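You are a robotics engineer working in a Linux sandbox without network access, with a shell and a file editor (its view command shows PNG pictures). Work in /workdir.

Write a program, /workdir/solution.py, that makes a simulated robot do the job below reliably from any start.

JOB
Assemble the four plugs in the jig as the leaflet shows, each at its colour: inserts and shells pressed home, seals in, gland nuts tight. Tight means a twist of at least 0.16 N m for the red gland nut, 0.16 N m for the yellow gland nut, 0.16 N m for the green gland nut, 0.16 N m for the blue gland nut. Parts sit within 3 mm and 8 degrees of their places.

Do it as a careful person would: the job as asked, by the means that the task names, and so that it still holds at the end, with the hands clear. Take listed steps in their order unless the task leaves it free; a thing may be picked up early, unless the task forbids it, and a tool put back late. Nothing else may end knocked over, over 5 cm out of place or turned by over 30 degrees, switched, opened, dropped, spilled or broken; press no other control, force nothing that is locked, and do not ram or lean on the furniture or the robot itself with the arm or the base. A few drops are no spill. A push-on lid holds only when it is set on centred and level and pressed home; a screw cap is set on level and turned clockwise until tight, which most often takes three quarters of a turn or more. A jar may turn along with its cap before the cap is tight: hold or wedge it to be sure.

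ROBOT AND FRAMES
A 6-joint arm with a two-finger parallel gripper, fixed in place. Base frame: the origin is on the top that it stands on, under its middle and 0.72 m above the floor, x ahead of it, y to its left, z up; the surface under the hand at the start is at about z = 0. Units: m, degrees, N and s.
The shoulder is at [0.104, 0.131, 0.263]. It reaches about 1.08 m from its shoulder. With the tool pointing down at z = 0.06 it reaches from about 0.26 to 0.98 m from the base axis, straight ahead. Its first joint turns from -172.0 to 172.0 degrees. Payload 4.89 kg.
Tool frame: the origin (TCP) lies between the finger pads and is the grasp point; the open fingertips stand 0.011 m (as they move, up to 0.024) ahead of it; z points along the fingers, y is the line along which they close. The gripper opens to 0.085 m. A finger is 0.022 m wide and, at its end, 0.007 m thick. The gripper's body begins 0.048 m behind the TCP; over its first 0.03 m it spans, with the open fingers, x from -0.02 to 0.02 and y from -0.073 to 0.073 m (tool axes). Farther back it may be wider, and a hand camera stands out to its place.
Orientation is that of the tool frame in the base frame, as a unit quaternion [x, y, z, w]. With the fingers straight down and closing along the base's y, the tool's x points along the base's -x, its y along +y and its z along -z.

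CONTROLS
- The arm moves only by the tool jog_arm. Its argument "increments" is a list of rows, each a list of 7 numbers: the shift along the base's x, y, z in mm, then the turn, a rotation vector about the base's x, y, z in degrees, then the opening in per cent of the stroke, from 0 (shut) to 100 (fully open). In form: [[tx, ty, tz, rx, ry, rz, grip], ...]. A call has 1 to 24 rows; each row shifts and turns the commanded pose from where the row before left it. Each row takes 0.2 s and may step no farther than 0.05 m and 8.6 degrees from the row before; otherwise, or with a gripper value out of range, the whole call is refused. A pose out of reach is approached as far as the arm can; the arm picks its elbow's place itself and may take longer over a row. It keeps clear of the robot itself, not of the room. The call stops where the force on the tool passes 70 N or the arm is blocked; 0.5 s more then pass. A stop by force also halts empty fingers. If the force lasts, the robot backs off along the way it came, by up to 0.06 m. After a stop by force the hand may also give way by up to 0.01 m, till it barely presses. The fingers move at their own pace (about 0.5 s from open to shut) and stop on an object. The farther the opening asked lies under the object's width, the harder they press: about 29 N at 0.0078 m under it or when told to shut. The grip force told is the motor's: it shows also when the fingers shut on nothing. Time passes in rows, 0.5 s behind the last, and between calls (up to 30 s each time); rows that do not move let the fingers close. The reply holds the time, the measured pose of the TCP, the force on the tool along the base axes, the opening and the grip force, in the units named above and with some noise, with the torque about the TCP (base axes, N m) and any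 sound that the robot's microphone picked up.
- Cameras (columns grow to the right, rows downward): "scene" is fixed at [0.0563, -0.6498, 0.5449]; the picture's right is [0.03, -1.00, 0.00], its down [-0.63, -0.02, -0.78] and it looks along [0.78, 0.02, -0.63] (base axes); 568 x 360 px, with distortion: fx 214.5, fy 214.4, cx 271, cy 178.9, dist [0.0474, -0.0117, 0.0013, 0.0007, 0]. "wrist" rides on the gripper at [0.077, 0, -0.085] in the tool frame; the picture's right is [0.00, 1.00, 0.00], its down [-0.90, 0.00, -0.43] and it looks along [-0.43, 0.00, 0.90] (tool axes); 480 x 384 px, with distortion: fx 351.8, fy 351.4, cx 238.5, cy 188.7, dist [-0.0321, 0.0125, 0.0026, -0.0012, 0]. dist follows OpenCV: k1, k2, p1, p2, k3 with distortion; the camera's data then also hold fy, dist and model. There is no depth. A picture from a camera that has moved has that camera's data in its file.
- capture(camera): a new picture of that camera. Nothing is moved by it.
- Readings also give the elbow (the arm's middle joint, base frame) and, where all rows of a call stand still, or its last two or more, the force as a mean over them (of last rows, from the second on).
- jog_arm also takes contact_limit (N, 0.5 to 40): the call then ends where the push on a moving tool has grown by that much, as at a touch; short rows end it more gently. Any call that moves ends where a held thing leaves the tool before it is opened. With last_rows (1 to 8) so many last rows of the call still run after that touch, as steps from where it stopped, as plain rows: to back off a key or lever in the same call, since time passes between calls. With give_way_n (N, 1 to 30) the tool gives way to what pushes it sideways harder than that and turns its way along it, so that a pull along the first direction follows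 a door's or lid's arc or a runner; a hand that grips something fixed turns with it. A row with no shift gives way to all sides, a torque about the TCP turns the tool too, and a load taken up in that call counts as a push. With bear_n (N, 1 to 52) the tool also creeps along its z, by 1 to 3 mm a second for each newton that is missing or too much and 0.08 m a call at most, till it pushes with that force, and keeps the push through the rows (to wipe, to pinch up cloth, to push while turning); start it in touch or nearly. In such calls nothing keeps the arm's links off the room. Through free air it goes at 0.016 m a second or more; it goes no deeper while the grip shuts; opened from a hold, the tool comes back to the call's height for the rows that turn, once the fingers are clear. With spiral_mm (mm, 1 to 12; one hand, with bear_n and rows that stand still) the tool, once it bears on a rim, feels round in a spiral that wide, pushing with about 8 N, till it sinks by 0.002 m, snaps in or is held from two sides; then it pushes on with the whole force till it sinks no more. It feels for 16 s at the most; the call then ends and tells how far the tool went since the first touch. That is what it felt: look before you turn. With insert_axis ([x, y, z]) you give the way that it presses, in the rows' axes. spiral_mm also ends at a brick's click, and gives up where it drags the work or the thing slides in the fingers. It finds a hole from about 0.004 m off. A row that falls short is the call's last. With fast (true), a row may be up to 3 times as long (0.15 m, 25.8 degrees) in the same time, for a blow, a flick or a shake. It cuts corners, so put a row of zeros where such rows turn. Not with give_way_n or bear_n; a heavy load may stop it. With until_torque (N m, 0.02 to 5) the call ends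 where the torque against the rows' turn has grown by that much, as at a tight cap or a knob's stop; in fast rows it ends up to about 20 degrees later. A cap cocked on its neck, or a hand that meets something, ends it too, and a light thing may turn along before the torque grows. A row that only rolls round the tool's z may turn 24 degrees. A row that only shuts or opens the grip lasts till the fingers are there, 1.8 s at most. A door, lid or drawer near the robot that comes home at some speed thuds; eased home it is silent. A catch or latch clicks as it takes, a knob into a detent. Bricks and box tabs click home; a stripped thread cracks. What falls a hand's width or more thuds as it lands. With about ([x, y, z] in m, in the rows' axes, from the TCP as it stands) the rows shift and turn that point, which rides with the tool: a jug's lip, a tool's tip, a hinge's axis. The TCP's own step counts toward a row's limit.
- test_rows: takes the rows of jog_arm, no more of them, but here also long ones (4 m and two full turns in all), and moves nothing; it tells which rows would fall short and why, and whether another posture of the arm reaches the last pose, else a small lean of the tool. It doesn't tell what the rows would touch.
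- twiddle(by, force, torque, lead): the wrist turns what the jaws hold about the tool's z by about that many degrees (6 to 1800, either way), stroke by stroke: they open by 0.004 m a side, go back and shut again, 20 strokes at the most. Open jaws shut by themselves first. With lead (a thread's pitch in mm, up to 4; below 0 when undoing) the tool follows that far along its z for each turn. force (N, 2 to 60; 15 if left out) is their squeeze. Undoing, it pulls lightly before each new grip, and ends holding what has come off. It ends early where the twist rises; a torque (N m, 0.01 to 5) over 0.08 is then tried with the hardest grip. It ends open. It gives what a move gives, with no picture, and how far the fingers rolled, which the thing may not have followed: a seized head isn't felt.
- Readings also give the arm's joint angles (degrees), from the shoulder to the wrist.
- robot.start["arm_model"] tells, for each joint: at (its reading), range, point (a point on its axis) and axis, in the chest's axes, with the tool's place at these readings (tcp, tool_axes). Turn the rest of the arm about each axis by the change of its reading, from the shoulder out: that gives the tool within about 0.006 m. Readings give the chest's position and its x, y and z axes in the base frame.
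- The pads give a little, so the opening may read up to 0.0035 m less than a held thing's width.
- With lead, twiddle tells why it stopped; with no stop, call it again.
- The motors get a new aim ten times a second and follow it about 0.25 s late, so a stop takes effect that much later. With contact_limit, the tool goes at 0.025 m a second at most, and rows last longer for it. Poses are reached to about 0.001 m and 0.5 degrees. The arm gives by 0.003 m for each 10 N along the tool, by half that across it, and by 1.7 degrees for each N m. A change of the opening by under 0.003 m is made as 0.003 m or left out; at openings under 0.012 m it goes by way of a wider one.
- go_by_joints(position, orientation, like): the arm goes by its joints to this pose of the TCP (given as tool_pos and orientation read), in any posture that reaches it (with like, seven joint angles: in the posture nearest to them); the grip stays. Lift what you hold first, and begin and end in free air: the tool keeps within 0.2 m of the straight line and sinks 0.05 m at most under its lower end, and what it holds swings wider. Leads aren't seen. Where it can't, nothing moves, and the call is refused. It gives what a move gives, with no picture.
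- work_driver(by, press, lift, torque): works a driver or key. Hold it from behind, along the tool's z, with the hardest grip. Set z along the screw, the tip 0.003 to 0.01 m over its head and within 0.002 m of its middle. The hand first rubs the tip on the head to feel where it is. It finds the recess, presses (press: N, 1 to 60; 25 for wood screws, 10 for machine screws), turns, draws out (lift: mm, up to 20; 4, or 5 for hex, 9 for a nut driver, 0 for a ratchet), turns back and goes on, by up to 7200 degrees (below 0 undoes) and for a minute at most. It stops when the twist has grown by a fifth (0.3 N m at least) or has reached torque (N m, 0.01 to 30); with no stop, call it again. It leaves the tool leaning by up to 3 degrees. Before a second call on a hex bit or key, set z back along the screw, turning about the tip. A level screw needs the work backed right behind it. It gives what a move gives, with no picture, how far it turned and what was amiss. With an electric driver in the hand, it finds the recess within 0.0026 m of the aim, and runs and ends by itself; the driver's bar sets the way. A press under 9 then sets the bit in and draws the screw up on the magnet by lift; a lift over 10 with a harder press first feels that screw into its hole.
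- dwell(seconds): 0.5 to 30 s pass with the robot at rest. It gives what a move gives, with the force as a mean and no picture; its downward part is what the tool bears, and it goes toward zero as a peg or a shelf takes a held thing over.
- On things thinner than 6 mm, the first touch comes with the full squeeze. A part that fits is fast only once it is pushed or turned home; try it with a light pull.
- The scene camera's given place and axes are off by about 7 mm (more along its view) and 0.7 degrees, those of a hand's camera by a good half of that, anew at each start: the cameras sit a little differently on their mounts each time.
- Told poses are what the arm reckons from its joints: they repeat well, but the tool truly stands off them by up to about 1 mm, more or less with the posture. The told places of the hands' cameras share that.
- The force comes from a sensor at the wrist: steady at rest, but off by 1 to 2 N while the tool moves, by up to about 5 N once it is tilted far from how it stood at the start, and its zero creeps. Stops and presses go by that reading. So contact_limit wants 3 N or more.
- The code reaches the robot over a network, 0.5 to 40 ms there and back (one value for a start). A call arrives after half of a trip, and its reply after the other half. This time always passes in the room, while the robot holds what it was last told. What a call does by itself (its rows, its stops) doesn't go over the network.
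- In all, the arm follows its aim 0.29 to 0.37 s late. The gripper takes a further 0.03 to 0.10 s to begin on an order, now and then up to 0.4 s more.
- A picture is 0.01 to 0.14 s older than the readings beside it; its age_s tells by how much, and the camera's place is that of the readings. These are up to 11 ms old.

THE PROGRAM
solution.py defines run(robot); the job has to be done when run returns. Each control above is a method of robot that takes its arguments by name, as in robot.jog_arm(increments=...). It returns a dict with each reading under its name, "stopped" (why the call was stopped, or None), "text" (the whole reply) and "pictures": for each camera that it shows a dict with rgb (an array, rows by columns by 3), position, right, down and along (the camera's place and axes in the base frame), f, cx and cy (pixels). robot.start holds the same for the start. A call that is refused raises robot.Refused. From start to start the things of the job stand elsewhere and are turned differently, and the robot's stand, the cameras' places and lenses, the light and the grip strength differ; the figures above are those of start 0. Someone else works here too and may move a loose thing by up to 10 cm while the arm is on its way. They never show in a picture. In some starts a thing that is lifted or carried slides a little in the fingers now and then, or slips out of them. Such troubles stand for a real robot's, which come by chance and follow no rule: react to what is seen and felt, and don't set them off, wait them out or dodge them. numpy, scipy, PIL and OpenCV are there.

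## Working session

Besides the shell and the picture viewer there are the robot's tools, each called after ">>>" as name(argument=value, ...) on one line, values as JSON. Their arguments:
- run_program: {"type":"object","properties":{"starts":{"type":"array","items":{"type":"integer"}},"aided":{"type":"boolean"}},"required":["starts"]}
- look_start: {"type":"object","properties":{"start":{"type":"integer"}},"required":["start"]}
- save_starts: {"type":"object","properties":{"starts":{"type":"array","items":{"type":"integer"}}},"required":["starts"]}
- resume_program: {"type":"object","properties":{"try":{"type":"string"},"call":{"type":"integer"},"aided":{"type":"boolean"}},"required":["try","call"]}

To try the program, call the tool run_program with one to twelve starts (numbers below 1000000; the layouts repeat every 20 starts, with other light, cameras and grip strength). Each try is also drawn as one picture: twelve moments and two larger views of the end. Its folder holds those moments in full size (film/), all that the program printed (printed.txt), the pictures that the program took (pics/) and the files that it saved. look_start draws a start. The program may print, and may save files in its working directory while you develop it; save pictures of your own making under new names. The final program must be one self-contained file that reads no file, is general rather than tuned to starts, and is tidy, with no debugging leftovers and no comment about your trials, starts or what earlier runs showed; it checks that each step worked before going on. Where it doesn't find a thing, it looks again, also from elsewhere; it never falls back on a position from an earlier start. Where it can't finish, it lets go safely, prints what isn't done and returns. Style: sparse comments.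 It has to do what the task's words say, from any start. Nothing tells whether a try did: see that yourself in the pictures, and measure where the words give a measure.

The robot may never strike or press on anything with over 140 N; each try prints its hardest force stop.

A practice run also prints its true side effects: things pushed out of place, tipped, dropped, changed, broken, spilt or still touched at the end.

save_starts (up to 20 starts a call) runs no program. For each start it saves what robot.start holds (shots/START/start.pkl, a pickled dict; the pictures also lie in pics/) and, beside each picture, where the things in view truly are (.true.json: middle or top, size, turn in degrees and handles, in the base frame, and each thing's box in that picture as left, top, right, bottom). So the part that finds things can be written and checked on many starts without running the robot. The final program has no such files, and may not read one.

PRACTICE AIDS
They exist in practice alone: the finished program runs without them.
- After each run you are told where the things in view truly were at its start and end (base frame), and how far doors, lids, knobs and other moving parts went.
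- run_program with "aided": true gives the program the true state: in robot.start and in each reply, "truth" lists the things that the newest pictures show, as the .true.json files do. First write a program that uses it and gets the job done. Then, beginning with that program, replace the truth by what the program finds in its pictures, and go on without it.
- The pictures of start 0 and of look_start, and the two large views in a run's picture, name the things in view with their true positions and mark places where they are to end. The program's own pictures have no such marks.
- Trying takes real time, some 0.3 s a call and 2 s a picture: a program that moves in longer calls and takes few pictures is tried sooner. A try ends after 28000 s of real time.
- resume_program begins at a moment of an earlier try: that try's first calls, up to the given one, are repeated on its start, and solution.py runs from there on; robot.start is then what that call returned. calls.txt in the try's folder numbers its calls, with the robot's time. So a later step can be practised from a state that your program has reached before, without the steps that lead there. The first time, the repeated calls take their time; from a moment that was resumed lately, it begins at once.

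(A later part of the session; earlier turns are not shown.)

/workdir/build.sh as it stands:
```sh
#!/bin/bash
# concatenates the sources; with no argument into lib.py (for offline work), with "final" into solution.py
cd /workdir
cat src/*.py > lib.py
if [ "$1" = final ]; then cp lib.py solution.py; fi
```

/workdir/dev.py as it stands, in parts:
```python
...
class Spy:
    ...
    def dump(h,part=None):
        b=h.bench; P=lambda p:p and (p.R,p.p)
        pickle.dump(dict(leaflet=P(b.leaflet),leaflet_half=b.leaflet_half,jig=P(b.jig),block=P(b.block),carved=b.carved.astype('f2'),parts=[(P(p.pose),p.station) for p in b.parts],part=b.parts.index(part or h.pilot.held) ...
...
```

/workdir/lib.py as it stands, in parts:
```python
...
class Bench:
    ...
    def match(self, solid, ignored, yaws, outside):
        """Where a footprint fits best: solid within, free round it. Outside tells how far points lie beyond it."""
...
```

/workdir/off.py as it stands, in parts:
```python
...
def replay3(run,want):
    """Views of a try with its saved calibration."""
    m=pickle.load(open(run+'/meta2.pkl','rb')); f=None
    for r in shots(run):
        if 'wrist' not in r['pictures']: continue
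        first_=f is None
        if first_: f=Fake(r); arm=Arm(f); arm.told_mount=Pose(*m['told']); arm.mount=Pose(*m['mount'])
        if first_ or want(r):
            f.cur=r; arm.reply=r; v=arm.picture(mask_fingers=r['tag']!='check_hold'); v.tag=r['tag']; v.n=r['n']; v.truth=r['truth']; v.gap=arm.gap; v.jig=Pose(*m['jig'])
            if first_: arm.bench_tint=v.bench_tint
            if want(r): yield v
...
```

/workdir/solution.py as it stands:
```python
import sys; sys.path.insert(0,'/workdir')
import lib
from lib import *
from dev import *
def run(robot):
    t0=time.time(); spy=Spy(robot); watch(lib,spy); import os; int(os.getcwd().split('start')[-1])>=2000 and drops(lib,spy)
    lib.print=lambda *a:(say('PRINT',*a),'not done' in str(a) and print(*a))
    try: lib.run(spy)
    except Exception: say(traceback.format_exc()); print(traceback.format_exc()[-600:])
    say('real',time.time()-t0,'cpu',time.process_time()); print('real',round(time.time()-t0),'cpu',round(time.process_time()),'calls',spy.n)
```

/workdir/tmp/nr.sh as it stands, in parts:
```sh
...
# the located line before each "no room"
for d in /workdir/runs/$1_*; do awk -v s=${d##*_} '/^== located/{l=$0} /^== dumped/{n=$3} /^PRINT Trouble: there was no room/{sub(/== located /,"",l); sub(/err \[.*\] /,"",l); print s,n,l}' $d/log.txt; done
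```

>>> run_program(starts=[215,216,217,2000,2001,2003,2005,2006,2009,2016,2017], aided=true)

```text
start 215: the program ran to its end; ended at 1349 s after 1066 calls; force stops 0; side effects: none; picture: runs/056_start215/film.png
truly, at the start (base frame, m): cord seal middle [0.849, -0.462, 0.009], turned -179.0 degrees; cord seal middle [0.916, -0.508, 0.009], turned -174.0 degrees; cord seal middle [1.008, -0.424, 0.009], turned -172.0 degrees; red pin insert middle [0.515, 0.028, 0.022], turned 25.0 degrees; red plug shell middle [0.896, -0.581, 0.022], turned 79.0 degrees; red gland nut middle [0.578, 0.003, 0.011], turned -171.0 degrees; yellow pin insert middle [0.341, -0.184, 0.027], turned -101.0 degrees; yellow plug shell middle [0.79, -0.519, 0.022], turned -66.0 degrees; yellow gland nut middle [0.573, -0.112, 0.011], turned -18.0 degrees; green pin insert middle [0.456, -0.127, 0.027], turned -14.0 degrees; green plug shell middle [0.589, -0.454, 0.022], turned -137.0 degrees; green gland nut middle [0.719, -0.02, 0.011], turned 109.0 degrees; blue pin insert middle [0.502, -0.227, 0.019], turned -27.0 degrees; blue plug shell middle [0.826, -0.416, 0.022], turned -121.0 degrees; blue gland nut middle [0.498, -0.048, 0.011], turned 74.0 degrees; grey lead middle [0.424, 0.178, 0.003]
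truly, at the end (base frame, m): cord seal middle [0.579, -0.211, 0.076], turned 73.0 degrees; cord seal middle [0.632, -0.263, 0.076], turned -134.0 degrees; cord seal middle [0.684, -0.316, 0.075], turned 172.0 degrees; cord seal middle [0.736, -0.368, 0.075], turned 132.0 degrees; red plug shell middle [0.579, -0.211, 0.053], turned -168.0 degrees; red gland nut middle [0.579, -0.211, 0.077], turned 113.0 degrees; yellow pin insert middle [0.631, -0.264, 0.029], turned -45.0 degrees; yellow plug shell middle [0.631, -0.264, 0.053], turned -81.0 degrees; yellow gland nut middle [0.631, -0.264, 0.077], turned -89.0 degrees; green pin insert middle [0.684, -0.316, 0.029], turned -46.0 degrees; green plug shell middle [0.684, -0.316, 0.052], turned -105.0 degrees; green gland nut middle [0.684, -0.316, 0.076], turned 55.0 degrees; blue plug shell middle [0.736, -0.368, 0.052], turned -105.0 degrees; blue gland nut middle [0.736, -0.368, 0.077], turned 64.0 degrees; plug leaflet middle [0.96, -0.175, 0.133], turned -45.0 degrees; slotted block middle [0.417, -0.151, 0.012], turned -13.0 degrees
real 1669 cpu 207 calls 1066

start 216: the program ran to its end; ended at 1268 s after 1007 calls; force stops 0; side effects: none; picture: runs/056_start216/film.png
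truly, at the start (base frame, m): cord seal middle [0.887, -0.32, 0.009], turned 133.0 degrees; cord seal middle [0.835, -0.31, 0.009], turned 12.0 degrees; cord seal middle [0.967, -0.427, 0.009], turned 170.0 degrees; cord seal middle [0.916, -0.421, 0.009], turned -130.0 degrees; red pin insert middle [0.38, -0.02, 0.022], turned 17.0 degrees; red plug shell middle [0.611, -0.564, 0.022], turned 118.0 degrees; red gland nut middle [0.718, 0.105, 0.011], turned 19.0 degrees; yellow pin insert middle [0.422, -0.115, 0.027], turned -38.0 degrees; yellow plug shell middle [0.897, -0.475, 0.022], turned -174.0 degrees; yellow gland nut middle [0.594, -0.082, 0.011], turned -53.0 degrees; green pin insert middle [0.514, -0.103, 0.027], turned -38.0 degrees; green plug shell middle [0.802, -0.458, 0.022], turned -159.0 degrees; green gland nut middle [0.637, 0.006, 0.011], turned 157.0 degrees; blue pin insert middle [0.474, -0.155, 0.027], turned -38.0 degrees; blue plug shell middle [0.835, -0.372, 0.022], turned 45.0 degrees; blue gland nut middle [0.502, 0.064, 0.011], turned 179.0 degrees
truly, at the end (base frame, m): cord seal middle [0.631, -0.263, 0.076], turned 87.0 degrees; cord seal middle [0.579, -0.211, 0.076], turned 8.0 degrees; cord seal middle [0.684, -0.316, 0.075], turned 120.0 degrees; cord seal middle [0.736, -0.368, 0.075], turned -136.0 degrees; red plug shell middle [0.579, -0.211, 0.053], turned 162.0 degrees; red gland nut middle [0.579, -0.211, 0.077], turned -46.0 degrees; yellow pin insert middle [0.631, -0.264, 0.029], turned -45.0 degrees; yellow plug shell middle [0.631, -0.264, 0.053], turned 171.0 degrees; yellow gland nut middle [0.631, -0.264, 0.077], turned -68.0 degrees; green pin insert middle [0.684, -0.316, 0.029], turned -46.0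 degrees; green plug shell middle [0.684, -0.316, 0.053], turned -175.0 degrees; green gland nut middle [0.684, -0.316, 0.077], turned 113.0 degrees; blue plug shell middle [0.736, -0.369, 0.052], turned 46.0 degrees; blue gland nut middle [0.736, -0.369, 0.077], turned 170.0 degrees; plug leaflet middle [0.903, -0.101, 0.133], turned -46.0 degrees; slotted block middle [0.468, -0.109, 0.012], turned -38.0 degrees
real 1537 cpu 173 calls 1007

start 217: the program ran to its end; ended at 1353 s after 1099 calls; force stops 1, the hardest at 70 N; side effects: none; picture: runs/056_start217/film.png
truly, at the start (base frame, m): cord seal middle [0.875, -0.393, 0.009], turned 150.0 degrees; cord seal middle [0.889, -0.32, 0.009], turned 174.0 degrees; cord seal middle [0.933, -0.371, 0.009], turned -12.0 degrees; cord seal middle [0.959, -0.487, 0.009], turned 51.0 degrees; red pin insert middle [0.376, -0.095, 0.027], turned -13.0 degrees; red plug shell middle [0.694, -0.568, 0.022], turned -137.0 degrees; red gland nut middle [0.672, 0.049, 0.011], turned -137.0 degrees; yellow pin insert middle [0.361, -0.16, 0.027], turned -13.0 degrees; yellow plug shell middle [0.896, -0.474, 0.022], turned -76.0 degrees; yellow gland nut middle [0.616, -0.066, 0.011], turned -142.0 degrees; green pin insert middle [0.44, -0.11, 0.027], turned -13.0 degrees; green plug shell middle [0.815, -0.426, 0.022], turned 70.0 degrees; green gland nut middle [0.546, -0.065, 0.011], turned -149.0 degrees; blue pin insert middle [0.426, -0.174, 0.027], turned -13.0 degrees; blue plug shell middle [0.836, -0.346, 0.022], turned -61.0 degrees; blue gland nut middle [0.58, 0.113, 0.011], turned 107.0 degrees
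truly, at the end (base frame, m): cord seal middle [0.579, -0.212, 0.075], turned -168.0 degrees; cord seal middle [0.684, -0.316, 0.075], turned 77.0 degrees; cord seal middle [0.632, -0.264, 0.076], turned -47.0 degrees; cord seal middle [0.736, -0.369, 0.075], turned 36.0 degrees; red plug shell middle [0.579, -0.211, 0.052], turned -166.0 degrees; red gland nut middle [0.579, -0.211, 0.077], turned 147.0 degrees; yellow pin insert middle [0.631, -0.264, 0.029], turned -45.0 degrees; yellow plug shell middle [0.631, -0.264, 0.053], turned -121.0 degrees; yellow gland nut middle [0.631, -0.264, 0.077], turned 144.0 degrees; green pin insert middle [0.684, -0.316, 0.029], turned -45.0 degrees; green plug shell middle [0.684, -0.316, 0.052], turned 100.0 degrees; green gland nut middle [0.684, -0.316, 0.077], turned 123.0 degrees; blue plug shell middle [0.736, -0.368, 0.052], turned -45.0 degrees; blue gland nut middle [0.736, -0.368, 0.077], turned 111.0 degrees; plug leaflet middle [0.913, -0.113, 0.133], turned -41.0 degrees; slotted block middle [0.401, -0.135, 0.012], turned -13.0 degrees
real 1653 cpu 198 calls 1099

start 2000: the program ran to its end; ended at 1454 s after 1198 calls; force stops 0; side effects: none; picture: runs/056_start2000/film.png
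truly, at the start (base frame, m): red pin insert middle [0.418, -0.058, 0.022], turned -82.0 degrees; red plug shell middle [0.803, -0.563, 0.022], turned 108.0 degrees; red gland nut middle [0.494, 0.03, 0.011], turned 43.0 degrees; yellow pin insert middle [0.409, -0.248, 0.027], turned -7.0 degrees; yellow plug shell middle [0.975, -0.437, 0.022], turned -49.0 degrees; yellow gland nut middle [0.637, -0.04, 0.011], turned -178.0 degrees; green pin insert middle [0.483, -0.19, 0.027], turned -7.0 degrees; green plug shell middle [0.695, -0.454, 0.022], turned 45.0 degrees; green gland nut middle [0.539, -0.106, 0.011], turned 154.0 degrees; blue pin insert middle [0.475, -0.256, 0.027], turned -7.0 degrees; blue plug shell middle [0.826, -0.306, 0.022], turned -145.0 degrees; blue gland nut middle [0.6, 0.09, 0.011], turned -105.0 degrees; grey lead middle [0.424, 0.178, 0.003]; black lead middle [0.356, 0.11, 0.003]; grey lead connector middle [0.366, 0.272, 0.007], turned 45.0 degrees; grey lead plug middle [0.328, 0.236, 0.008], turned 45.0 degrees
truly, at the end (base frame, m): cord seal middle [0.737, -0.369, 0.076], turned 0.0 degrees; cord seal middle [0.684, -0.316, 0.076], turned 67.0 degrees; cord seal middle [0.579, -0.212, 0.075], turned 38.0 degrees; cord seal middle [0.632, -0.264, 0.076], turned -109.0 degrees; red plug shell middle [0.579, -0.212, 0.052], turned 101.0 degrees; red gland nut middle [0.579, -0.212, 0.076], turned -18.0 degrees; yellow pin insert middle [0.631, -0.264, 0.029], turned -45.0 degrees; yellow plug shell middle [0.631, -0.264, 0.053], turned -7.0 degrees; yellow gland nut middle [0.631, -0.264, 0.077], turned 57.0 degrees; green pin insert middle [0.684, -0.316, 0.029], turned -45.0 degrees; green plug shell middle [0.684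, -0.316, 0.053], turned 47.0 degrees; green gland nut middle [0.684, -0.316, 0.077], turned 158.0 degrees; blue plug shell middle [0.736, -0.368, 0.053], turned -106.0 degrees; blue gland nut middle [0.736, -0.368, 0.077], turned -83.0 degrees; plug leaflet middle [0.872, -0.077, 0.133], turned -44.0 degrees; slotted block middle [0.446, -0.219, 0.012], turned -7.0 degrees
truly, parts that move: brown mailer left inner wall turns from 90 (shut) to 0 (open) degrees: 0 at the start, 0 to 0 on the way, 0 at the end; brown mailer left wall top turns from 90 (shut) to 0 (open) degrees: 0 at the start, 0 to 0 on the way, 0 at the end
real 1796 cpu 227 calls 1198

start 2001: the program ran to its end; ended at 2321 s after 1745 calls; force stops 0; side effects: none; picture: runs/056_start2001/film.png
truly, at the start (base frame, m): cord seal middle [0.505, -0.36, 0.009], turned -173.0 degrees; cord seal middle [0.258, -0.25, 0.009], turned 133.0 degrees; red pin insert middle [0.867, -0.281, 0.019], turned -94.0 degrees; red plug shell middle [0.272, -0.111, 0.022], turned -31.0 degrees; red gland nut middle [0.807, -0.452, 0.011], turned 77.0 degrees; yellow pin insert middle [0.855, -0.131, 0.022], turned -135.0 degrees; yellow plug shell middle [0.144, -0.308, 0.022], turned -95.0 degrees; yellow gland nut middle [0.649, -0.307, 0.011], turned 153.0 degrees; green pin insert middle [0.708, -0.302, 0.026], turned -175.0 degrees; green plug shell middle [0.213, -0.196, 0.022], turned -165.0 degrees; green gland nut middle [0.772, -0.355, 0.011], turned -82.0 degrees; blue pin insert middle [0.656, -0.17, 0.022], turned -14.0 degrees; blue plug shell middle [0.264, -0.394, 0.022], turned -177.0 degrees; blue gland nut middle [0.836, -0.351, 0.011], turned 107.0 degrees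; plug leaflet middle [0.542, -0.499, 0.133], turned -180.0 degrees; slotted block middle [0.745, -0.235, 0.012], turned 180.0 degrees
truly, at the end (base frame, m): cord seal middle [0.369, -0.21, 0.076], turned 105.0 degrees; cord seal middle [0.591, -0.21, 0.075], turned -140.0 degrees; cord seal middle [0.517, -0.21, 0.075], turned -11.0 degrees; cord seal middle [0.443, -0.21, 0.075], turned 33.0 degrees; red plug shell middle [0.591, -0.21, 0.052], turned 74.0 degrees; red gland nut middle [0.591, -0.21, 0.077], turned -16.0 degrees; yellow pin insert middle [0.517, -0.21, 0.029], turned 180.0 degrees; yellow plug shell middle [0.517, -0.21, 0.052], turned -38.0 degrees; yellow gland nut middle [0.517, -0.21, 0.077], turned 158.0 degrees; green pin insert middle [0.443, -0.21, 0.029], turned 180.0 degrees; green plug shell middle [0.443, -0.21, 0.052], turned 137.0 degrees; green gland nut middle [0.443, -0.21, 0.077], turned -175.0 degrees; blue plug shell middle [0.369, -0.21, 0.053], turned 157.0 degrees; blue gland nut middle [0.369, -0.21, 0.077], turned 112.0 degrees; plug leaflet middle [0.542, -0.499, 0.133], turned -180.0 degrees; slotted block middle [0.745, -0.235, 0.012], turned -180.0 degrees
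real 2843 cpu 511 calls 1745

start 2003: the program ran to its end; ended at 1625 s after 1328 calls; force stops 0; side effects: none; picture: runs/056_start2003/film.png
truly, at the start (base frame, m): cord seal middle [0.373, -0.79, 0.009], turned 169.0 degrees; cord seal middle [0.366, -0.828, 0.009], turned 92.0 degrees; cord seal middle [0.322, -0.943, 0.009], turned -98.0 degrees; red pin insert middle [0.293, -0.263, 0.027], turned -91.0 degrees; red plug shell middle [0.269, -0.775, 0.022], turned -168.0 degrees; red gland nut middle [0.415, -0.3, 0.011], turned 146.0 degrees; yellow pin insert middle [0.265, -0.179, 0.022], turned -106.0 degrees; yellow plug shell middle [0.249, -0.861, 0.022], turned 142.0 degrees; yellow gland nut middle [0.363, -0.416, 0.011], turned -117.0 degrees; green pin insert middle [0.282, -0.362, 0.026], turned -179.0 degrees; green plug shell middle [0.139, -0.754, 0.022], turned 42.0 degrees; green gland nut middle [0.352, -0.294, 0.011], turned -2.0 degrees; blue pin insert middle [0.225, -0.328, 0.027], turned -91.0 degrees; blue plug shell middle [0.351, -0.671, 0.022], turned 22.0 degrees; blue gland nut middle [0.464, -0.232, 0.011], turned 116.0 degrees; slotted block middle [0.259, -0.295, 0.012], turned -91.0 degrees
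truly, at the end (base frame, m): cord seal middle [0.26, -0.681, 0.075], turned 163.0 degrees; cord seal middle [0.261, -0.459, 0.075], turned -138.0 degrees; cord seal middle [0.26, -0.533, 0.075], turned 134.0 degrees; cord seal middle [0.26, -0.607, 0.075], turned -101.0 degrees; red plug shell middle [0.26, -0.459, 0.052], turned 84.0 degrees; red gland nut middle [0.26, -0.459, 0.077], turned 172.0 degrees; yellow pin insert middle [0.26, -0.533, 0.029], turned -90.0 degrees; yellow plug shell middle [0.26, -0.533, 0.052], turned 157.0 degrees; yellow gland nut middle [0.26, -0.533, 0.077], turned -180.0 degrees; green pin insert middle [0.26, -0.607, 0.029], turned 90.0 degrees; green plug shell middle [0.261, -0.607, 0.052], turned 10.0 degrees; green gland nut middle [0.261, -0.607, 0.076], turned -2.0 degrees; blue plug shell middle [0.26, -0.681, 0.052], turned 7.0 degrees; blue gland nut middle [0.26, -0.681, 0.077], turned 1.0 degrees; plug leaflet middle [0.554, -0.537, 0.133], turned -91.0 degrees; slotted block middle [0.259, -0.295, 0.012], turned -91.0 degrees
real 1913 cpu 243 calls 1328

start 2005: the program ran to its end; ended at 1845 s after 1442 calls; force stops 0; side effects: none; picture: runs/056_start2005/film.png
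truly, at the start (base frame, m): red pin insert middle [0.42, 0.019, 0.022], turned 74.0 degrees; red plug shell middle [0.766, -0.576, 0.022], turned 38.0 degrees; red gland nut middle [0.538, -0.009, 0.011], turned -52.0 degrees; yellow pin insert middle [0.286, -0.116, 0.022], turned 140.0 degrees; yellow plug shell middle [0.829, -0.52, 0.022], turned 133.0 degrees; yellow gland nut middle [0.583, -0.113, 0.011], turned -20.0 degrees; green pin insert middle [0.498, -0.153, 0.027], turned -24.0 degrees; green plug shell middle [0.774, -0.451, 0.022], turned -46.0 degrees; green gland nut middle [0.533, -0.088, 0.011], turned -35.0 degrees; blue pin insert middle [0.487, -0.25, 0.027], turned -125.0 degrees; blue plug shell middle [0.884, -0.421, 0.022], turned 165.0 degrees; blue gland nut middle [0.532, 0.081, 0.011], turned 116.0 degrees; slotted block middle [0.454, -0.169, 0.012], turned -24.0 degrees
truly, at the end (base frame, m): cord seal middle [0.579, -0.211, 0.075], turned 49.0 degrees; cord seal middle [0.736, -0.368, 0.076], turned 130.0 degrees; cord seal middle [0.631, -0.264, 0.075], turned 142.0 degrees; cord seal middle [0.683, -0.316, 0.075], turned 104.0 degrees; red plug shell middle [0.579, -0.212, 0.052], turned 83.0 degrees; red gland nut middle [0.579, -0.212, 0.076], turned -109.0 degrees; yellow pin insert middle [0.631, -0.264, 0.029], turned -45.0 degrees; yellow plug shell middle [0.631, -0.264, 0.052], turned 7.0 degrees; yellow gland nut middle [0.631, -0.264, 0.077], turned 177.0 degrees; green pin insert middle [0.684, -0.316, 0.029], turned -44.0 degrees; green plug shell middle [0.683, -0.316, 0.052], turned -150.0 degrees; green gland nut middle [0.683, -0.316, 0.076], turned -149.0 degrees; blue plug shell middle [0.736, -0.368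, 0.053], turned 90.0 degrees; blue gland nut middle [0.736, -0.368, 0.077], turned -13.0 degrees; plug leaflet middle [0.832, -0.08, 0.133], turned -45.0 degrees; slotted block middle [0.454, -0.169, 0.012], turned -24.0 degrees
truly, parts that move: brown mailer left inner wall turns from 90 (shut) to 0 (open) degrees: 0 at the start, 0 to 0 on the way, 0 at the end; brown mailer left lid wing turns from 90 (shut) to 0 (open) degrees: 0 at the start, 0 to 0 on the way, 0 at the end
real 2233 cpu 344 calls 1442

start 2006: the program ran to its end; ended at 1650 s after 1307 calls; force stops 0; side effects: none; picture: runs/056_start2006/film.png
truly, at the start (base frame, m): cord seal middle [0.412, -0.746, 0.009], turned -70.0 degrees; cord seal middle [0.419, -0.695, 0.009], turned -71.0 degrees; cord seal middle [0.375, -0.858, 0.009], turned 97.0 degrees; cord seal middle [0.365, -0.813, 0.009], turned 167.0 degrees; red pin insert middle [0.25, -0.278, 0.027], turned -95.0 degrees; red plug shell middle [0.221, -0.89, 0.022], turned 126.0 degrees; red gland nut middle [0.49, -0.401, 0.011], turned -100.0 degrees; yellow pin insert middle [0.373, -0.222, 0.022], turned -142.0 degrees; yellow plug shell middle [0.373, -0.943, 0.022], turned 87.0 degrees; yellow gland nut middle [0.32, -0.367, 0.011], turned -29.0 degrees; green pin insert middle [0.263, -0.377, 0.026], turned -172.0 degrees; green plug shell middle [0.117, -0.658, 0.022], turned 149.0 degrees; green gland nut middle [0.419, -0.372, 0.011], turned -101.0 degrees; blue pin insert middle [0.178, -0.338, 0.027], turned -95.0 degrees; blue plug shell middle [0.305, -0.763, 0.022], turned 145.0 degrees; blue gland nut middle [0.599, -0.241, 0.011], turned -128.0 degrees
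truly, at the end (base frame, m): cord seal middle [0.26, -0.459, 0.075], turned -131.0 degrees; cord seal middle [0.26, -0.681, 0.075], turned -29.0 degrees; cord seal middle [0.26, -0.607, 0.075], turned 52.0 degrees; cord seal middle [0.26, -0.533, 0.076], turned 118.0 degrees; red plug shell middle [0.26, -0.459, 0.052], turned 18.0 degrees; red gland nut middle [0.26, -0.459, 0.077], turned -176.0 degrees; yellow pin insert middle [0.26, -0.533, 0.029], turned -90.0 degrees; yellow plug shell middle [0.26, -0.533, 0.053], turned 57.0 degrees; yellow gland nut middle [0.26, -0.533, 0.077], turned -107.0 degrees; green pin insert middle [0.26, -0.607, 0.029], turned 90.0 degrees; green plug shell middle [0.26, -0.607, 0.052], turned 149.0 degrees; green gland nut middle [0.26, -0.607, 0.077], turned 108.0 degrees; blue plug shell middle [0.26, -0.681, 0.052], turned 116.0 degrees; blue gland nut middle [0.26, -0.681, 0.076], turned -174.0 degrees; plug leaflet middle [0.565, -0.675, 0.133], turned -85.0 degrees; slotted block middle [0.214, -0.308, 0.012], turned -95.0 degrees
real 1977 cpu 289 calls 1307

start 2009: the program ran to its end; ended at 1922 s after 1533 calls; force stops 0; side effects: none; picture: runs/056_start2009/film.png
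truly, at the start (base frame, m): cord seal middle [0.377, -0.626, 0.009], turned 83.0 degrees; cord seal middle [0.471, -0.816, 0.009], turned -83.0 degrees; cord seal middle [0.433, -0.882, 0.009], turned 9.0 degrees; cord seal middle [0.479, -0.943, 0.009], turned 172.0 degrees; red pin insert middle [0.256, -0.254, 0.027], turned -82.0 degrees; red plug shell middle [0.154, -0.899, 0.022], turned -63.0 degrees; red gland nut middle [0.368, -0.237, 0.011], turned -4.0 degrees; yellow pin insert middle [0.191, -0.263, 0.027], turned -82.0 degrees; yellow plug shell middle [0.256, -0.772, 0.022], turned -122.0 degrees; yellow gland nut middle [0.327, -0.411, 0.011], turned -79.0 degrees; green pin insert middle [0.354, -0.31, 0.019], turned -37.0 degrees; green plug shell middle [0.289, -0.879, 0.022], turned 105.0 degrees; green gland nut middle [0.356, -0.348, 0.011], turned -99.0 degrees; blue pin insert middle [0.249, -0.4, 0.019], turned 171.0 degrees; blue plug shell middle [0.351, -0.779, 0.022], turned 131.0 degrees; blue gland nut middle [0.429, -0.234, 0.011], turned -9.0 degrees
truly, at the end (base frame, m): cord seal middle [0.261, -0.459, 0.075], turned 82.0 degrees; cord seal middle [0.261, -0.681, 0.076], turned -106.0 degrees; cord seal middle [0.26, -0.533, 0.076], turned -11.0 degrees; cord seal middle [0.26, -0.607, 0.076], turned 158.0 degrees; red plug shell middle [0.261, -0.459, 0.052], turned 118.0 degrees; red gland nut middle [0.261, -0.459, 0.076], turned -67.0 degrees; yellow pin insert middle [0.26, -0.533, 0.029], turned -89.0 degrees; yellow plug shell middle [0.26, -0.533, 0.053], turned 76.0 degrees; yellow gland nut middle [0.26, -0.533, 0.077], turned 180.0 degrees; green pin insert middle [0.26, -0.607, 0.029], turned -90.0 degrees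; green plug shell middle [0.26, -0.607, 0.053], turned 135.0 degrees; green gland nut middle [0.26, -0.607, 0.077], turned 107.0 degrees; blue plug shell middle [0.26, -0.681, 0.053], turned 131.0 degrees; blue gland nut middle [0.26, -0.681, 0.077], turned -33.0 degrees; plug leaflet middle [0.539, -0.55, 0.133], turned -91.0 degrees; slotted block middle [0.228, -0.291, 0.012], turned -82.0 degrees
real 2207 cpu 339 calls 1533

start 2016: the program ran to its end; ended at 1818 s after 1416 calls; force stops 0; side effects: none; picture: runs/056_start2016/film.png
truly, at the start (base frame, m): cord seal middle [0.887, -0.32, 0.009], turned 133.0 degrees; cord seal middle [0.835, -0.31, 0.009], turned 12.0 degrees; cord seal middle [0.967, -0.427, 0.009], turned 170.0 degrees; cord seal middle [0.916, -0.421, 0.009], turned -130.0 degrees; red pin insert middle [0.38, -0.02, 0.022], turned 17.0 degrees; red plug shell middle [0.611, -0.564, 0.022], turned 118.0 degrees; red gland nut middle [0.718, 0.105, 0.011], turned 19.0 degrees; yellow pin insert middle [0.422, -0.115, 0.027], turned -38.0 degrees; yellow plug shell middle [0.897, -0.475, 0.022], turned -174.0 degrees; yellow gland nut middle [0.594, -0.082, 0.011], turned -53.0 degrees; green pin insert middle [0.514, -0.103, 0.027], turned -38.0 degrees; green plug shell middle [0.802, -0.458, 0.022], turned -159.0 degrees; green gland nut middle [0.637, 0.006, 0.011], turned 157.0 degrees; blue pin insert middle [0.474, -0.155, 0.027], turned -38.0 degrees; blue plug shell middle [0.835, -0.372, 0.022], turned 45.0 degrees; blue gland nut middle [0.502, 0.064, 0.011], turned 179.0 degrees
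truly, at the end (base frame, m): cord seal middle [0.736, -0.369, 0.076], turned -176.0 degrees; cord seal middle [0.683, -0.316, 0.075], turned -24.0 degrees; cord seal middle [0.631, -0.264, 0.075], turned 120.0 degrees; cord seal middle [0.579, -0.212, 0.075], turned 146.0 degrees; red plug shell middle [0.579, -0.211, 0.052], turned 88.0 degrees; red gland nut middle [0.579, -0.211, 0.077], turned -103.0 degrees; yellow pin insert middle [0.631, -0.264, 0.029], turned -45.0 degrees; yellow plug shell middle [0.631, -0.264, 0.052], turned 96.0 degrees; yellow gland nut middle [0.631, -0.264, 0.077], turned -94.0 degrees; green pin insert middle [0.684, -0.316, 0.029], turned -45.0 degrees; green plug shell middle [0.684, -0.316, 0.052], turned -49.0 degrees; green gland nut middle [0.684, -0.316, 0.076], turned 53.0 degrees; blue plug shell middle [0.736, -0.368, 0.053], turned -126.0 degrees; blue gland nut middle [0.736, -0.368, 0.077], turned 47.0 degrees; plug leaflet middle [0.903, -0.101, 0.133], turned -46.0 degrees; slotted block middle [0.468, -0.109, 0.012], turned -37.0 degrees
real 2117 cpu 301 calls 1416

start 2017: the program ran to its end; ended at 2765 s after 1998 calls; force stops 0; side effects: none; picture: runs/056_start2017/film.png
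truly, at the start (base frame, m): cord seal middle [0.875, -0.393, 0.009], turned 150.0 degrees; cord seal middle [0.889, -0.32, 0.009], turned 174.0 degrees; cord seal middle [0.933, -0.371, 0.009], turned -12.0 degrees; cord seal middle [0.959, -0.487, 0.009], turned 51.0 degrees; red pin insert middle [0.376, -0.095, 0.027], turned -13.0 degrees; red plug shell middle [0.694, -0.568, 0.022], turned -137.0 degrees; red gland nut middle [0.672, 0.049, 0.011], turned -137.0 degrees; yellow pin insert middle [0.361, -0.16, 0.027], turned -13.0 degrees; yellow plug shell middle [0.896, -0.474, 0.022], turned -76.0 degrees; yellow gland nut middle [0.616, -0.066, 0.011], turned -142.0 degrees; green pin insert middle [0.44, -0.11, 0.027], turned -13.0 degrees; green plug shell middle [0.815, -0.426, 0.022], turned 70.0 degrees; green gland nut middle [0.546, -0.065, 0.011], turned -149.0 degrees; blue pin insert middle [0.426, -0.174, 0.027], turned -13.0 degrees; blue plug shell middle [0.836, -0.346, 0.022], turned -61.0 degrees; blue gland nut middle [0.58, 0.113, 0.011], turned 107.0 degrees
truly, at the end (base frame, m): cord seal middle [0.579, -0.212, 0.075], turned 174.0 degrees; cord seal middle [0.736, -0.369, 0.076], turned 72.0 degrees; cord seal middle [0.631, -0.264, 0.075], turned -58.0 degrees; cord seal middle [0.684, -0.317, 0.075], turned 4.0 degrees; red plug shell middle [0.579, -0.212, 0.052], turned -151.0 degrees; red gland nut middle [0.579, -0.212, 0.077], turned 49.0 degrees; yellow pin insert middle [0.631, -0.264, 0.029], turned 135.0 degrees; yellow plug shell middle [0.631, -0.264, 0.052], turned 179.0 degrees; yellow gland nut middle [0.631, -0.264, 0.077], turned 143.0 degrees; green pin insert middle [0.684, -0.316, 0.029], turned -45.0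 degrees; green plug shell middle [0.684, -0.317, 0.052], turned 99.0 degrees; green gland nut middle [0.684, -0.317, 0.076], turned 107.0 degrees; blue plug shell middle [0.736, -0.369, 0.053], turned -76.0 degrees; blue gland nut middle [0.736, -0.369, 0.077], turned 38.0 degrees; plug leaflet middle [0.913, -0.113, 0.133], turned -41.0 degrees; slotted block middle [0.401, -0.135, 0.012], turned -13.0 degrees
real 3026 cpu 565 calls 1998
```

```bash
cd /workdir && ./build.sh final && cp solution.py tmp/final_v4.py; for d in runs/056_*; do echo "## ${d##*_}"; grep -E "^PRINT Trouble|^PRINT Look|^== DROP|^>> nudge|EXC" $d/log.txt | grep -v "practice drop" | cut -c1-90 | sed 's/PRINT Trouble: //' | tr '\n' '|'; echo; done
```

```text
## start2000
== DROP yellow insert [ 408.9 -247.8  115. ]|== DROP red shell [ 761.1 -547.7   85. ]|== DROP yellow shell [ 698.6 -466.6   91.7]|== DROP blue shell [ 796.4 -328.5   99.1]|== DROP seal [ 837. -253.  100.]|found no place for the seal.|
## start2001
the red insert is not where it was.|== DROP green insert [ 662.8 -290.2  115. ]|the arm was stopped on its way: stopped in row 5: the held thing left the t|the arm was stopped on its way: stopped in row 8: the held thing left the t|== DROP seal [ 531.1 -325.1   94.4]|== DROP yellow gland nut [ 648.6 -309.4  104. ]|== DROP green gland nut [ 688.5 -319.9  141.6]|== DROP blue gland nut [ 791.6 -343.6  143.7]|the blue gland nut is not where it was.|
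## start2003
== DROP red shell [ 268.7 -775.3  100. ]|== DROP green shell [ 138.7 -753.9  100. ]|== DROP seal [ 311.  -679.8  130. ]|== DROP seal [ 347.1 -706.4  130. ]|== DROP red gland nut [ 366.7 -366.8  111.8]|the arm was stopped on its way: stopped in row 17: the held thing left the |
## start2005
== DROP blue insert [ 635.9 -322.9  115. ]|== DROP yellow shell [ 581.9 -445.3   82.9]|== DROP seal [ 792.  -280.9  116. ]|== DROP red gland nut [552.3 -46.3  88.5]|== DROP yellow gland nut [ 598.6 -147.7  141.5]|>> nudge yellow gland nut call 1139|
## start2006
== DROP red shell [ 233.7 -846.9   99.6]|== DROP seal [ 419.7 -695.2  100. ]|the fingers did not close on the red gland nut.|the red gland nut is not where it was.|== DROP yellow gland nut [ 319.9 -367.3  103.8]|== DROP green gland nut [ 358.9 -495.7  122.8]|>> nudge green gland nut call 900|>> nudge green gland nut call 912|== DROP blue gland nut [ 358.6 -274.   102.6]|
## start2009
== DROP red shell [ 222.9 -739.3   98.6]|== DROP yellow shell [ 256.4 -771.6  100. ]|== DROP blue shell [ 310.3 -737.1   90. ]|the fingers did not close on the seal.|== DROP seal [ 418.2 -815.3   85. ]|the seal is not where it was.|found no place for the seal.|== DROP green gland nut [ 352.5 -380.7  143.2]|could not bring the green gland nut to its plug.|
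## start2016
== DROP green insert [ 547.1 -132.   115. ]|>> nudge green insert call 183|== DROP green shell [ 773.7 -420.5   98.8]|== DROP blue shell [ 836.  -369.6   85. ]|== DROP seal [ 749.5 -277.6  127.7]|the seal has moved.|the seal is not where it was.|== DROP yellow gland nut [ 604.6 -110.2  130.2]|
## start2017
== DROP red insert [ 499.8 -160.2  115. ]|== DROP green insert [ 440.3 -109.7  115. ]|>> nudge green insert call 256|>> nudge green insert call 269|found no place for the green insert.|== DROP seal [ 889.3 -320.7  104.5]|== DROP seal [ 729.3 -297.9  130. ]|the seal is not where it was.|>> nudge seal call 1371|the fingers met something on the way to the seal.|>> nudge seal call 1410|found no place for the seal.|== DROP red gland nut [654.1 -45.5 170. ]|>> nudge red gland nut call 1558|>> nudge red gland nut call 1571|
## start215
the red insert has moved.|the red insert is not where it was.|the arm was stopped on its way: stopped in row 3: the held thing left the t|
## start216
could not lift the seal.|
## start217
the arm was stopped on its way: stopped in row 5: the held thing left the t|the fingers did not close on the seal.|the seal is not where it was.|
```

```bash
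cd /workdir && show(){ grep -E "^(>>|<<|==|!!|PRINT)" runs/056_start$1/log.txt | awk -v pat="$2" -v b=$3 -v a=$4 '{L[NR]=$0} $0~pat{H[++n]=NR} END{for(k=1;k<=n;k++){for(i=H[k]-b;i<=H[k]+a;i++)print substr(L[i],1,150); print "-----"}}'; }; show 2000 "PRINT.*no place" 14 12; show 2009 "PRINT.*no place" 12 8; show 2017 "PRINT.*no place" 12 8
```

```text
>> reach seal . call 716
<< reach <800.8 -218.0 27.4 tilt 176.7 x@-87>
>> has_moved seal . call 720
== hover seal 0.83 err [0.1 0.3 0.4] true tilt 90
<< has_moved False
>> pick seal <800.8 -218.0 27.4 tilt 176.7 x@-87> call 720
>> carry . call 723
>> check_hold call 723
== in hand [ 4.5  0.  17.5] lean -89.9 0.55 err [-0.1 -1.6  2.1] true tilt 92
<< check_hold 3.24
!! carry found no place for the seal
== dumped 724
!! move_on found no place for the seal
!! install found no place for the seal
PRINT Trouble: found no place for the seal.
>> recover call 724
>> put_away call 725
>> let_go 55.00 call 728
>> install seal blue call 732
>> move_on seal blue call 732
>> locate seal call 732
== located seal <431.1 -402.8 6.7 tilt 85.7 x@96> err [0.1 0.2 0.7] true tilt 90
>> reach seal . call 739
<< reach <430.9 -400.0 28.3 tilt 175.7 x@94>
>> has_moved seal . call 743
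== hover seal 0.85 err [0.1 0.2 0.7] true tilt 90
<< has_moved False
-----
>> has_moved seal . call 812
== hover seal 0.84 err [ 0.  -0.2  1.2] true tilt 90
<< has_moved False
>> pick seal <405.1 -824.2 28.2 tilt 168.0 x@152> call 812
>> carry . call 815
>> check_hold call 815
== in hand [ 4.  -0.  20.2] lean -100.3 0.58 err [-0.1 -0.4  0.9] true tilt 90
<< check_hold 0.13
!! carry found no place for the seal
== dumped 816
!! move_on found no place for the seal
!! install found no place for the seal
PRINT Trouble: found no place for the seal.
>> recover call 816
>> put_away call 817
>> let_go 55.00 call 820
>> install seal red call 824
>> move_on seal red call 824
>> locate seal call 824
== located seal <327.2 -620.3 9.9 tilt 0.5 x@-0> err [ 0.2 -0.3  0.9] true tilt 0
>> reach seal . call 831
-----
>> has_moved green insert . call 286
== hover green insert 0.81 err [-0.2  0.4 -0.5] true tilt 106
<< has_moved False
>> pick green insert <651.9 -179.6 33.8 tilt 160.6 x@11> call 286
>> carry . call 289
>> check_hold call 289
== in hand [-6.4 -0.  17.8] lean -119.9 0.61 err [-0.6  0.6 -0.1] true tilt 106
<< check_hold 0.50
!! carry found no place for the green insert
== dumped 290
!! move_on found no place for the green insert
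!! install found no place for the green insert
PRINT Trouble: found no place for the green insert.
>> recover call 290
>> put_away call 291
>> let_go 55.00 call 294
>> install insert blue call 298
>> move_on blue insert blue call 298
>> locate blue insert call 298
== located blue insert <425.3 -175.3 27.5 tilt 0.2 x@168> err [ 0.3 -0.3  0.5] true tilt 0 dyaw 0.7
>> reach blue insert . call 305
-----
>> has_moved seal . call 1427
== hover seal 0.78 err [0.3 0.3 0.5] true tilt 90
<< has_moved False
>> pick seal <713.0 -251.9 27.9 tilt 172.9 x@126> call 1427
>> carry . call 1430
>> check_hold call 1430
== in hand [-4.3  0.  21.6] lean 79.9 0.54 err [0.6 0.9 0.1] true tilt 90
<< check_hold 0.24
!! carry found no place for the seal
== dumped 1431
!! move_on found no place for the seal
!! install found no place for the seal
PRINT Trouble: found no place for the seal.
>> recover call 1431
>> put_away call 1432
>> let_go 55.00 call 1435
>> install seal red call 1439
>> move_on seal red call 1439
>> locate seal call 1439
== located seal <431.2 -375.5 6.9 tilt 92.1 x@139> err [0.2 0.5 0.9] true tilt 90
>> reach seal . call 1446
-----
```

```bash
cd /workdir && grep -E "^(== located|>> (set_down|nudge|install|fit|put_away)|PRINT|== DROP)" runs/056_start2009/log.txt | tail -42 | cut -c1-150; echo; grep -E "^(== located|>> (set_down|nudge|install|fit|put_away)|PRINT|== DROP)" runs/056_start2001/log.txt | tail -42 | cut -c1-150
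```

```text
== located seal <159.6 -769.7 6.4 tilt 89.3 x@23> err [-0.4  0.3  0.4] true tilt 90
>> set_down <160.1 -769.8 12.6 tilt 0.0 x@-44> call 882
== located seal <161.0 -770.6 9.7 tilt 0.4 x@-0> err [ 0.  -0.6  0.7] true tilt 180
>> fit <260.2 -680.9 75.6 tilt 0.0 x@-15> call 904
>> install gland nut red call 923
== located red gland nut <367.9 -237.0 10.8 tilt 1.0 x@-0> err [-0.1  0.  -0.2] true tilt 0
>> fit <260.3 -458.9 83.1 tilt 0.0 x@-30> call 942
>> install gland nut yellow call 1018
== located yellow gland nut <326.7 -410.9 11.0 tilt 0.1 x@-0> err [-0.3  0.1 -0. ] true tilt 0
>> fit <260.3 -532.9 83.1 tilt 0.0 x@-30> call 1037
>> install gland nut green call 1128
== located green gland nut <355.7 -347.9 10.9 tilt 0.9 x@0> err [-0.3  0.1 -0.1] true tilt 0
== DROP green gland nut [ 352.5 -380.7  143.2]
PRINT Trouble: practice drop.
>> install gland nut green call 1148
== located green gland nut <336.9 -341.1 12.0 tilt 179.2 x@180> err [-0.1 -0.1  1. ] true tilt 180
>> set_down <160.1 -769.8 16.0 tilt 110.0 x@-170> call 1191
== located green gland nut <168.5 -770.0 14.0 tilt 90.6 x@-173> err [ 0.5 -0.   0. ] true tilt 90
>> set_down <160.1 -769.8 13.7 tilt 15.0 x@-60> call 1218
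== located green gland nut <155.0 -759.8 11.4 tilt 178.0 x@180> err [-0.   0.2  0.4] true tilt 180
>> set_down <160.3 -509.8 16.0 tilt 110.0 x@127> call 1241
== located green gland nut <152.4 -508.3 14.4 tilt 90.8 x@-96> err [ 0.4 -0.3  0.4] true tilt 90
>> set_down <160.3 -509.8 15.7 tilt 28.0 x@-162> call 1265
== located green gland nut <147.1 -515.8 11.7 tilt 178.4 x@-180> err [0.1 0.2 0.7] true tilt 180
>> set_down <160.2 -629.8 15.9 tilt 110.0 x@-153> call 1288
PRINT Trouble: could not bring the green gland nut to its plug.
>> install gland nut blue call 1294
== located blue gland nut <429.3 -233.6 10.5 tilt 0.6 x@0> err [ 0.3  0.4 -0.5] true tilt 0
>> fit <260.2 -680.9 83.1 tilt 0.0 x@-0> call 1313
>> install gland nut green call 1377
== located green gland nut <156.5 -625.9 14.0 tilt 90.6 x@-111> err [0.5 0.1 0. ] true tilt 90
>> set_down <160.2 -629.8 13.7 tilt 15.0 x@162> call 1396
== located green gland nut <176.0 -638.6 11.2 tilt 177.8 x@-180> err [-0.   0.4  0.2] true tilt 180
>> set_down <160.3 -409.8 15.9 tilt 110.0 x@-25> call 1420
== located green gland nut <153.0 -415.4 14.4 tilt 91.0 x@21> err [ 0.  -0.4  0.4] true tilt 90
>> set_down <160.3 -409.8 15.7 tilt 28.0 x@-120> call 1443
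== located green gland nut <157.3 -414.3 10.7 tilt 1.0 x@0> err [ 0.3 -0.3 -0.3] true tilt 0
>> fit <260.2 -606.9 83.1 tilt 0.0 x@-15> call 1466
PRINT red plug: assembled
PRINT yellow plug: assembled
PRINT green plug: assembled
PRINT blue plug: assembled

>> set_down <580.2 10.3 10.6 tilt 0.0 x@46> call 1010
== located seal <579.5 10.6 9.2 tilt 0.6 x@-0> err [-0.5  0.6  0.2] true tilt 0
>> fit <369.0 -209.5 75.4 tilt 0.0 x@-75> call 1033
>> install gland nut red call 1052
== located red gland nut <806.8 -451.5 10.2 tilt 0.8 x@-0> err [-0.2  0.5 -0.8] true tilt 0
>> set_down <580.2 10.3 10.6 tilt 0.0 x@-30> call 1071
== located red gland nut <580.4 10.1 9.9 tilt 0.5 x@-0> err [-0.6  0.1 -1.1] true tilt 0
>> fit <591.0 -209.8 82.9 tilt 0.0 x@-30> call 1094
>> install gland nut yellow call 1166
== located yellow gland nut <647.7 -309.8 10.3 tilt 1.0 x@-0> err [-0.3  0.2 -0.7] true tilt 0
== DROP yellow gland nut [ 648.6 -309.4  104. ]
PRINT Trouble: practice drop.
>> install gland nut yellow call 1188
== located yellow gland nut <620.9 -293.1 10.1 tilt 1.1 x@-0> err [-0.1 -0.1 -0.9] true tilt 0
>> fit <517.0 -209.7 82.9 tilt 0.0 x@15> call 1231
>> install gland nut green call 1363
== located green gland nut <771.9 -354.3 10.6 tilt 0.9 x@-0> err [-0.1  0.7 -0.4] true tilt 0
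== DROP green gland nut [ 688.5 -319.9  141.6]
PRINT Trouble: practice drop.
>> install gland nut green call 1385
== located green gland nut <693.8 -386.3 10.2 tilt 177.9 x@180> err [-0.2 -0.3 -0.8] true tilt 180
>> set_down <580.2 10.3 15.9 tilt 110.0 x@-168> call 1429
== located green gland nut <583.9 1.0 13.8 tilt 89.9 x@24> err [-0.1 -0.  -0.2] true tilt 90
>> set_down <580.2 10.3 13.7 tilt 15.0 x@60> call 1452
== located green gland nut <580.4 7.6 10.3 tilt 1.3 x@-0> err [-0.6  0.6 -0.7] true tilt 0
>> fit <443.0 -209.6 82.9 tilt 0.0 x@-0> call 1475
>> install gland nut blue call 1551
== located blue gland nut <835.9 -350.8 10.2 tilt 0.9 x@-0> err [-0.1  0.2 -0.8] true tilt 0
== DROP blue gland nut [ 791.6 -343.6  143.7]
PRINT Trouble: practice drop.
>> install gland nut blue call 1573
== located blue gland nut None 
PRINT Trouble: the blue gland nut is not where it was.
>> install gland nut blue call 1613
== located blue gland nut <872.4 -287.3 13.3 tilt 89.8 x@51> err [ 0.4  0.7 -0.7] true tilt 90
>> set_down <580.2 10.3 15.7 tilt 28.0 x@-20> call 1656
== located blue gland nut <586.6 10.1 10.5 tilt 0.9 x@-0> err [-0.4  0.1 -0.5] true tilt 0
>> fit <369.0 -209.5 82.9 tilt 0.0 x@-0> call 1679
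PRINT red plug: assembled
PRINT yellow plug: assembled
PRINT green plug: assembled
PRINT blue plug: assembled
```

```bash
cd /workdir && cat > tmp/lying.py <<'E'
"""Collects the locate views of lying nuts, with the true end direction inferred from what followed."""
from off import *
import re
out=[]
for run in sorted(glob.glob('runs/05[356]_start*')):
    if not glob.glob(run+'/meta2.pkl'): continue
    L=open(run+'/log.txt').read().split('\n'); want={}
    for i,l in enumerate(L):
        m=re.match(r'== located (\w+) gland nut <(\S+) (\S+) (\S+) tilt (\S+) .*true tilt (\d+)',l)
        if m and 60<int(m[6])<120:
            j=i
            while not L[j].startswith('>> locate'): j-=1
            ns=[int(x.split()[0]) for x in L[j:i] if ' capture' in x]
            want[tuple(ns)]=(m[1],np.array([float(m[k]) for k in(2,3,4)]))
    alln={n for ns in want for n in ns}
    V={v.n:v for v in replay3(run,lambda r:r['n'] in alln)}
    for ns,(colour,p) in want.items():
        vs=[V[n] for n in ns if n in V]
        t=min([t for t in vs[-1].truth if t['name']==colour+' gland nut'],key=lambda t:0)
        for v in vs: v.maps={}
        out.append((run,ns,colour,p,vs,t))
print(len(out),out[0][-1])
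pickle.dump(out,open('tmp/lying.pkl','wb'))
E
python tmp/lying.py; ls -la tmp/lying.pkl
```

```text
35 {'name': 'green gland nut', 'centre': [0.671, -0.302, 0.014], 'size': [0.028, 0.028, 0.022], 'yaw': 36.0, 'tilt': 90, 'foot_top_z': [-0.006, 0.033]}
-rw-r--r-- 1 agent agent 516341846 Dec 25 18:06 tmp/lying.pkl
```

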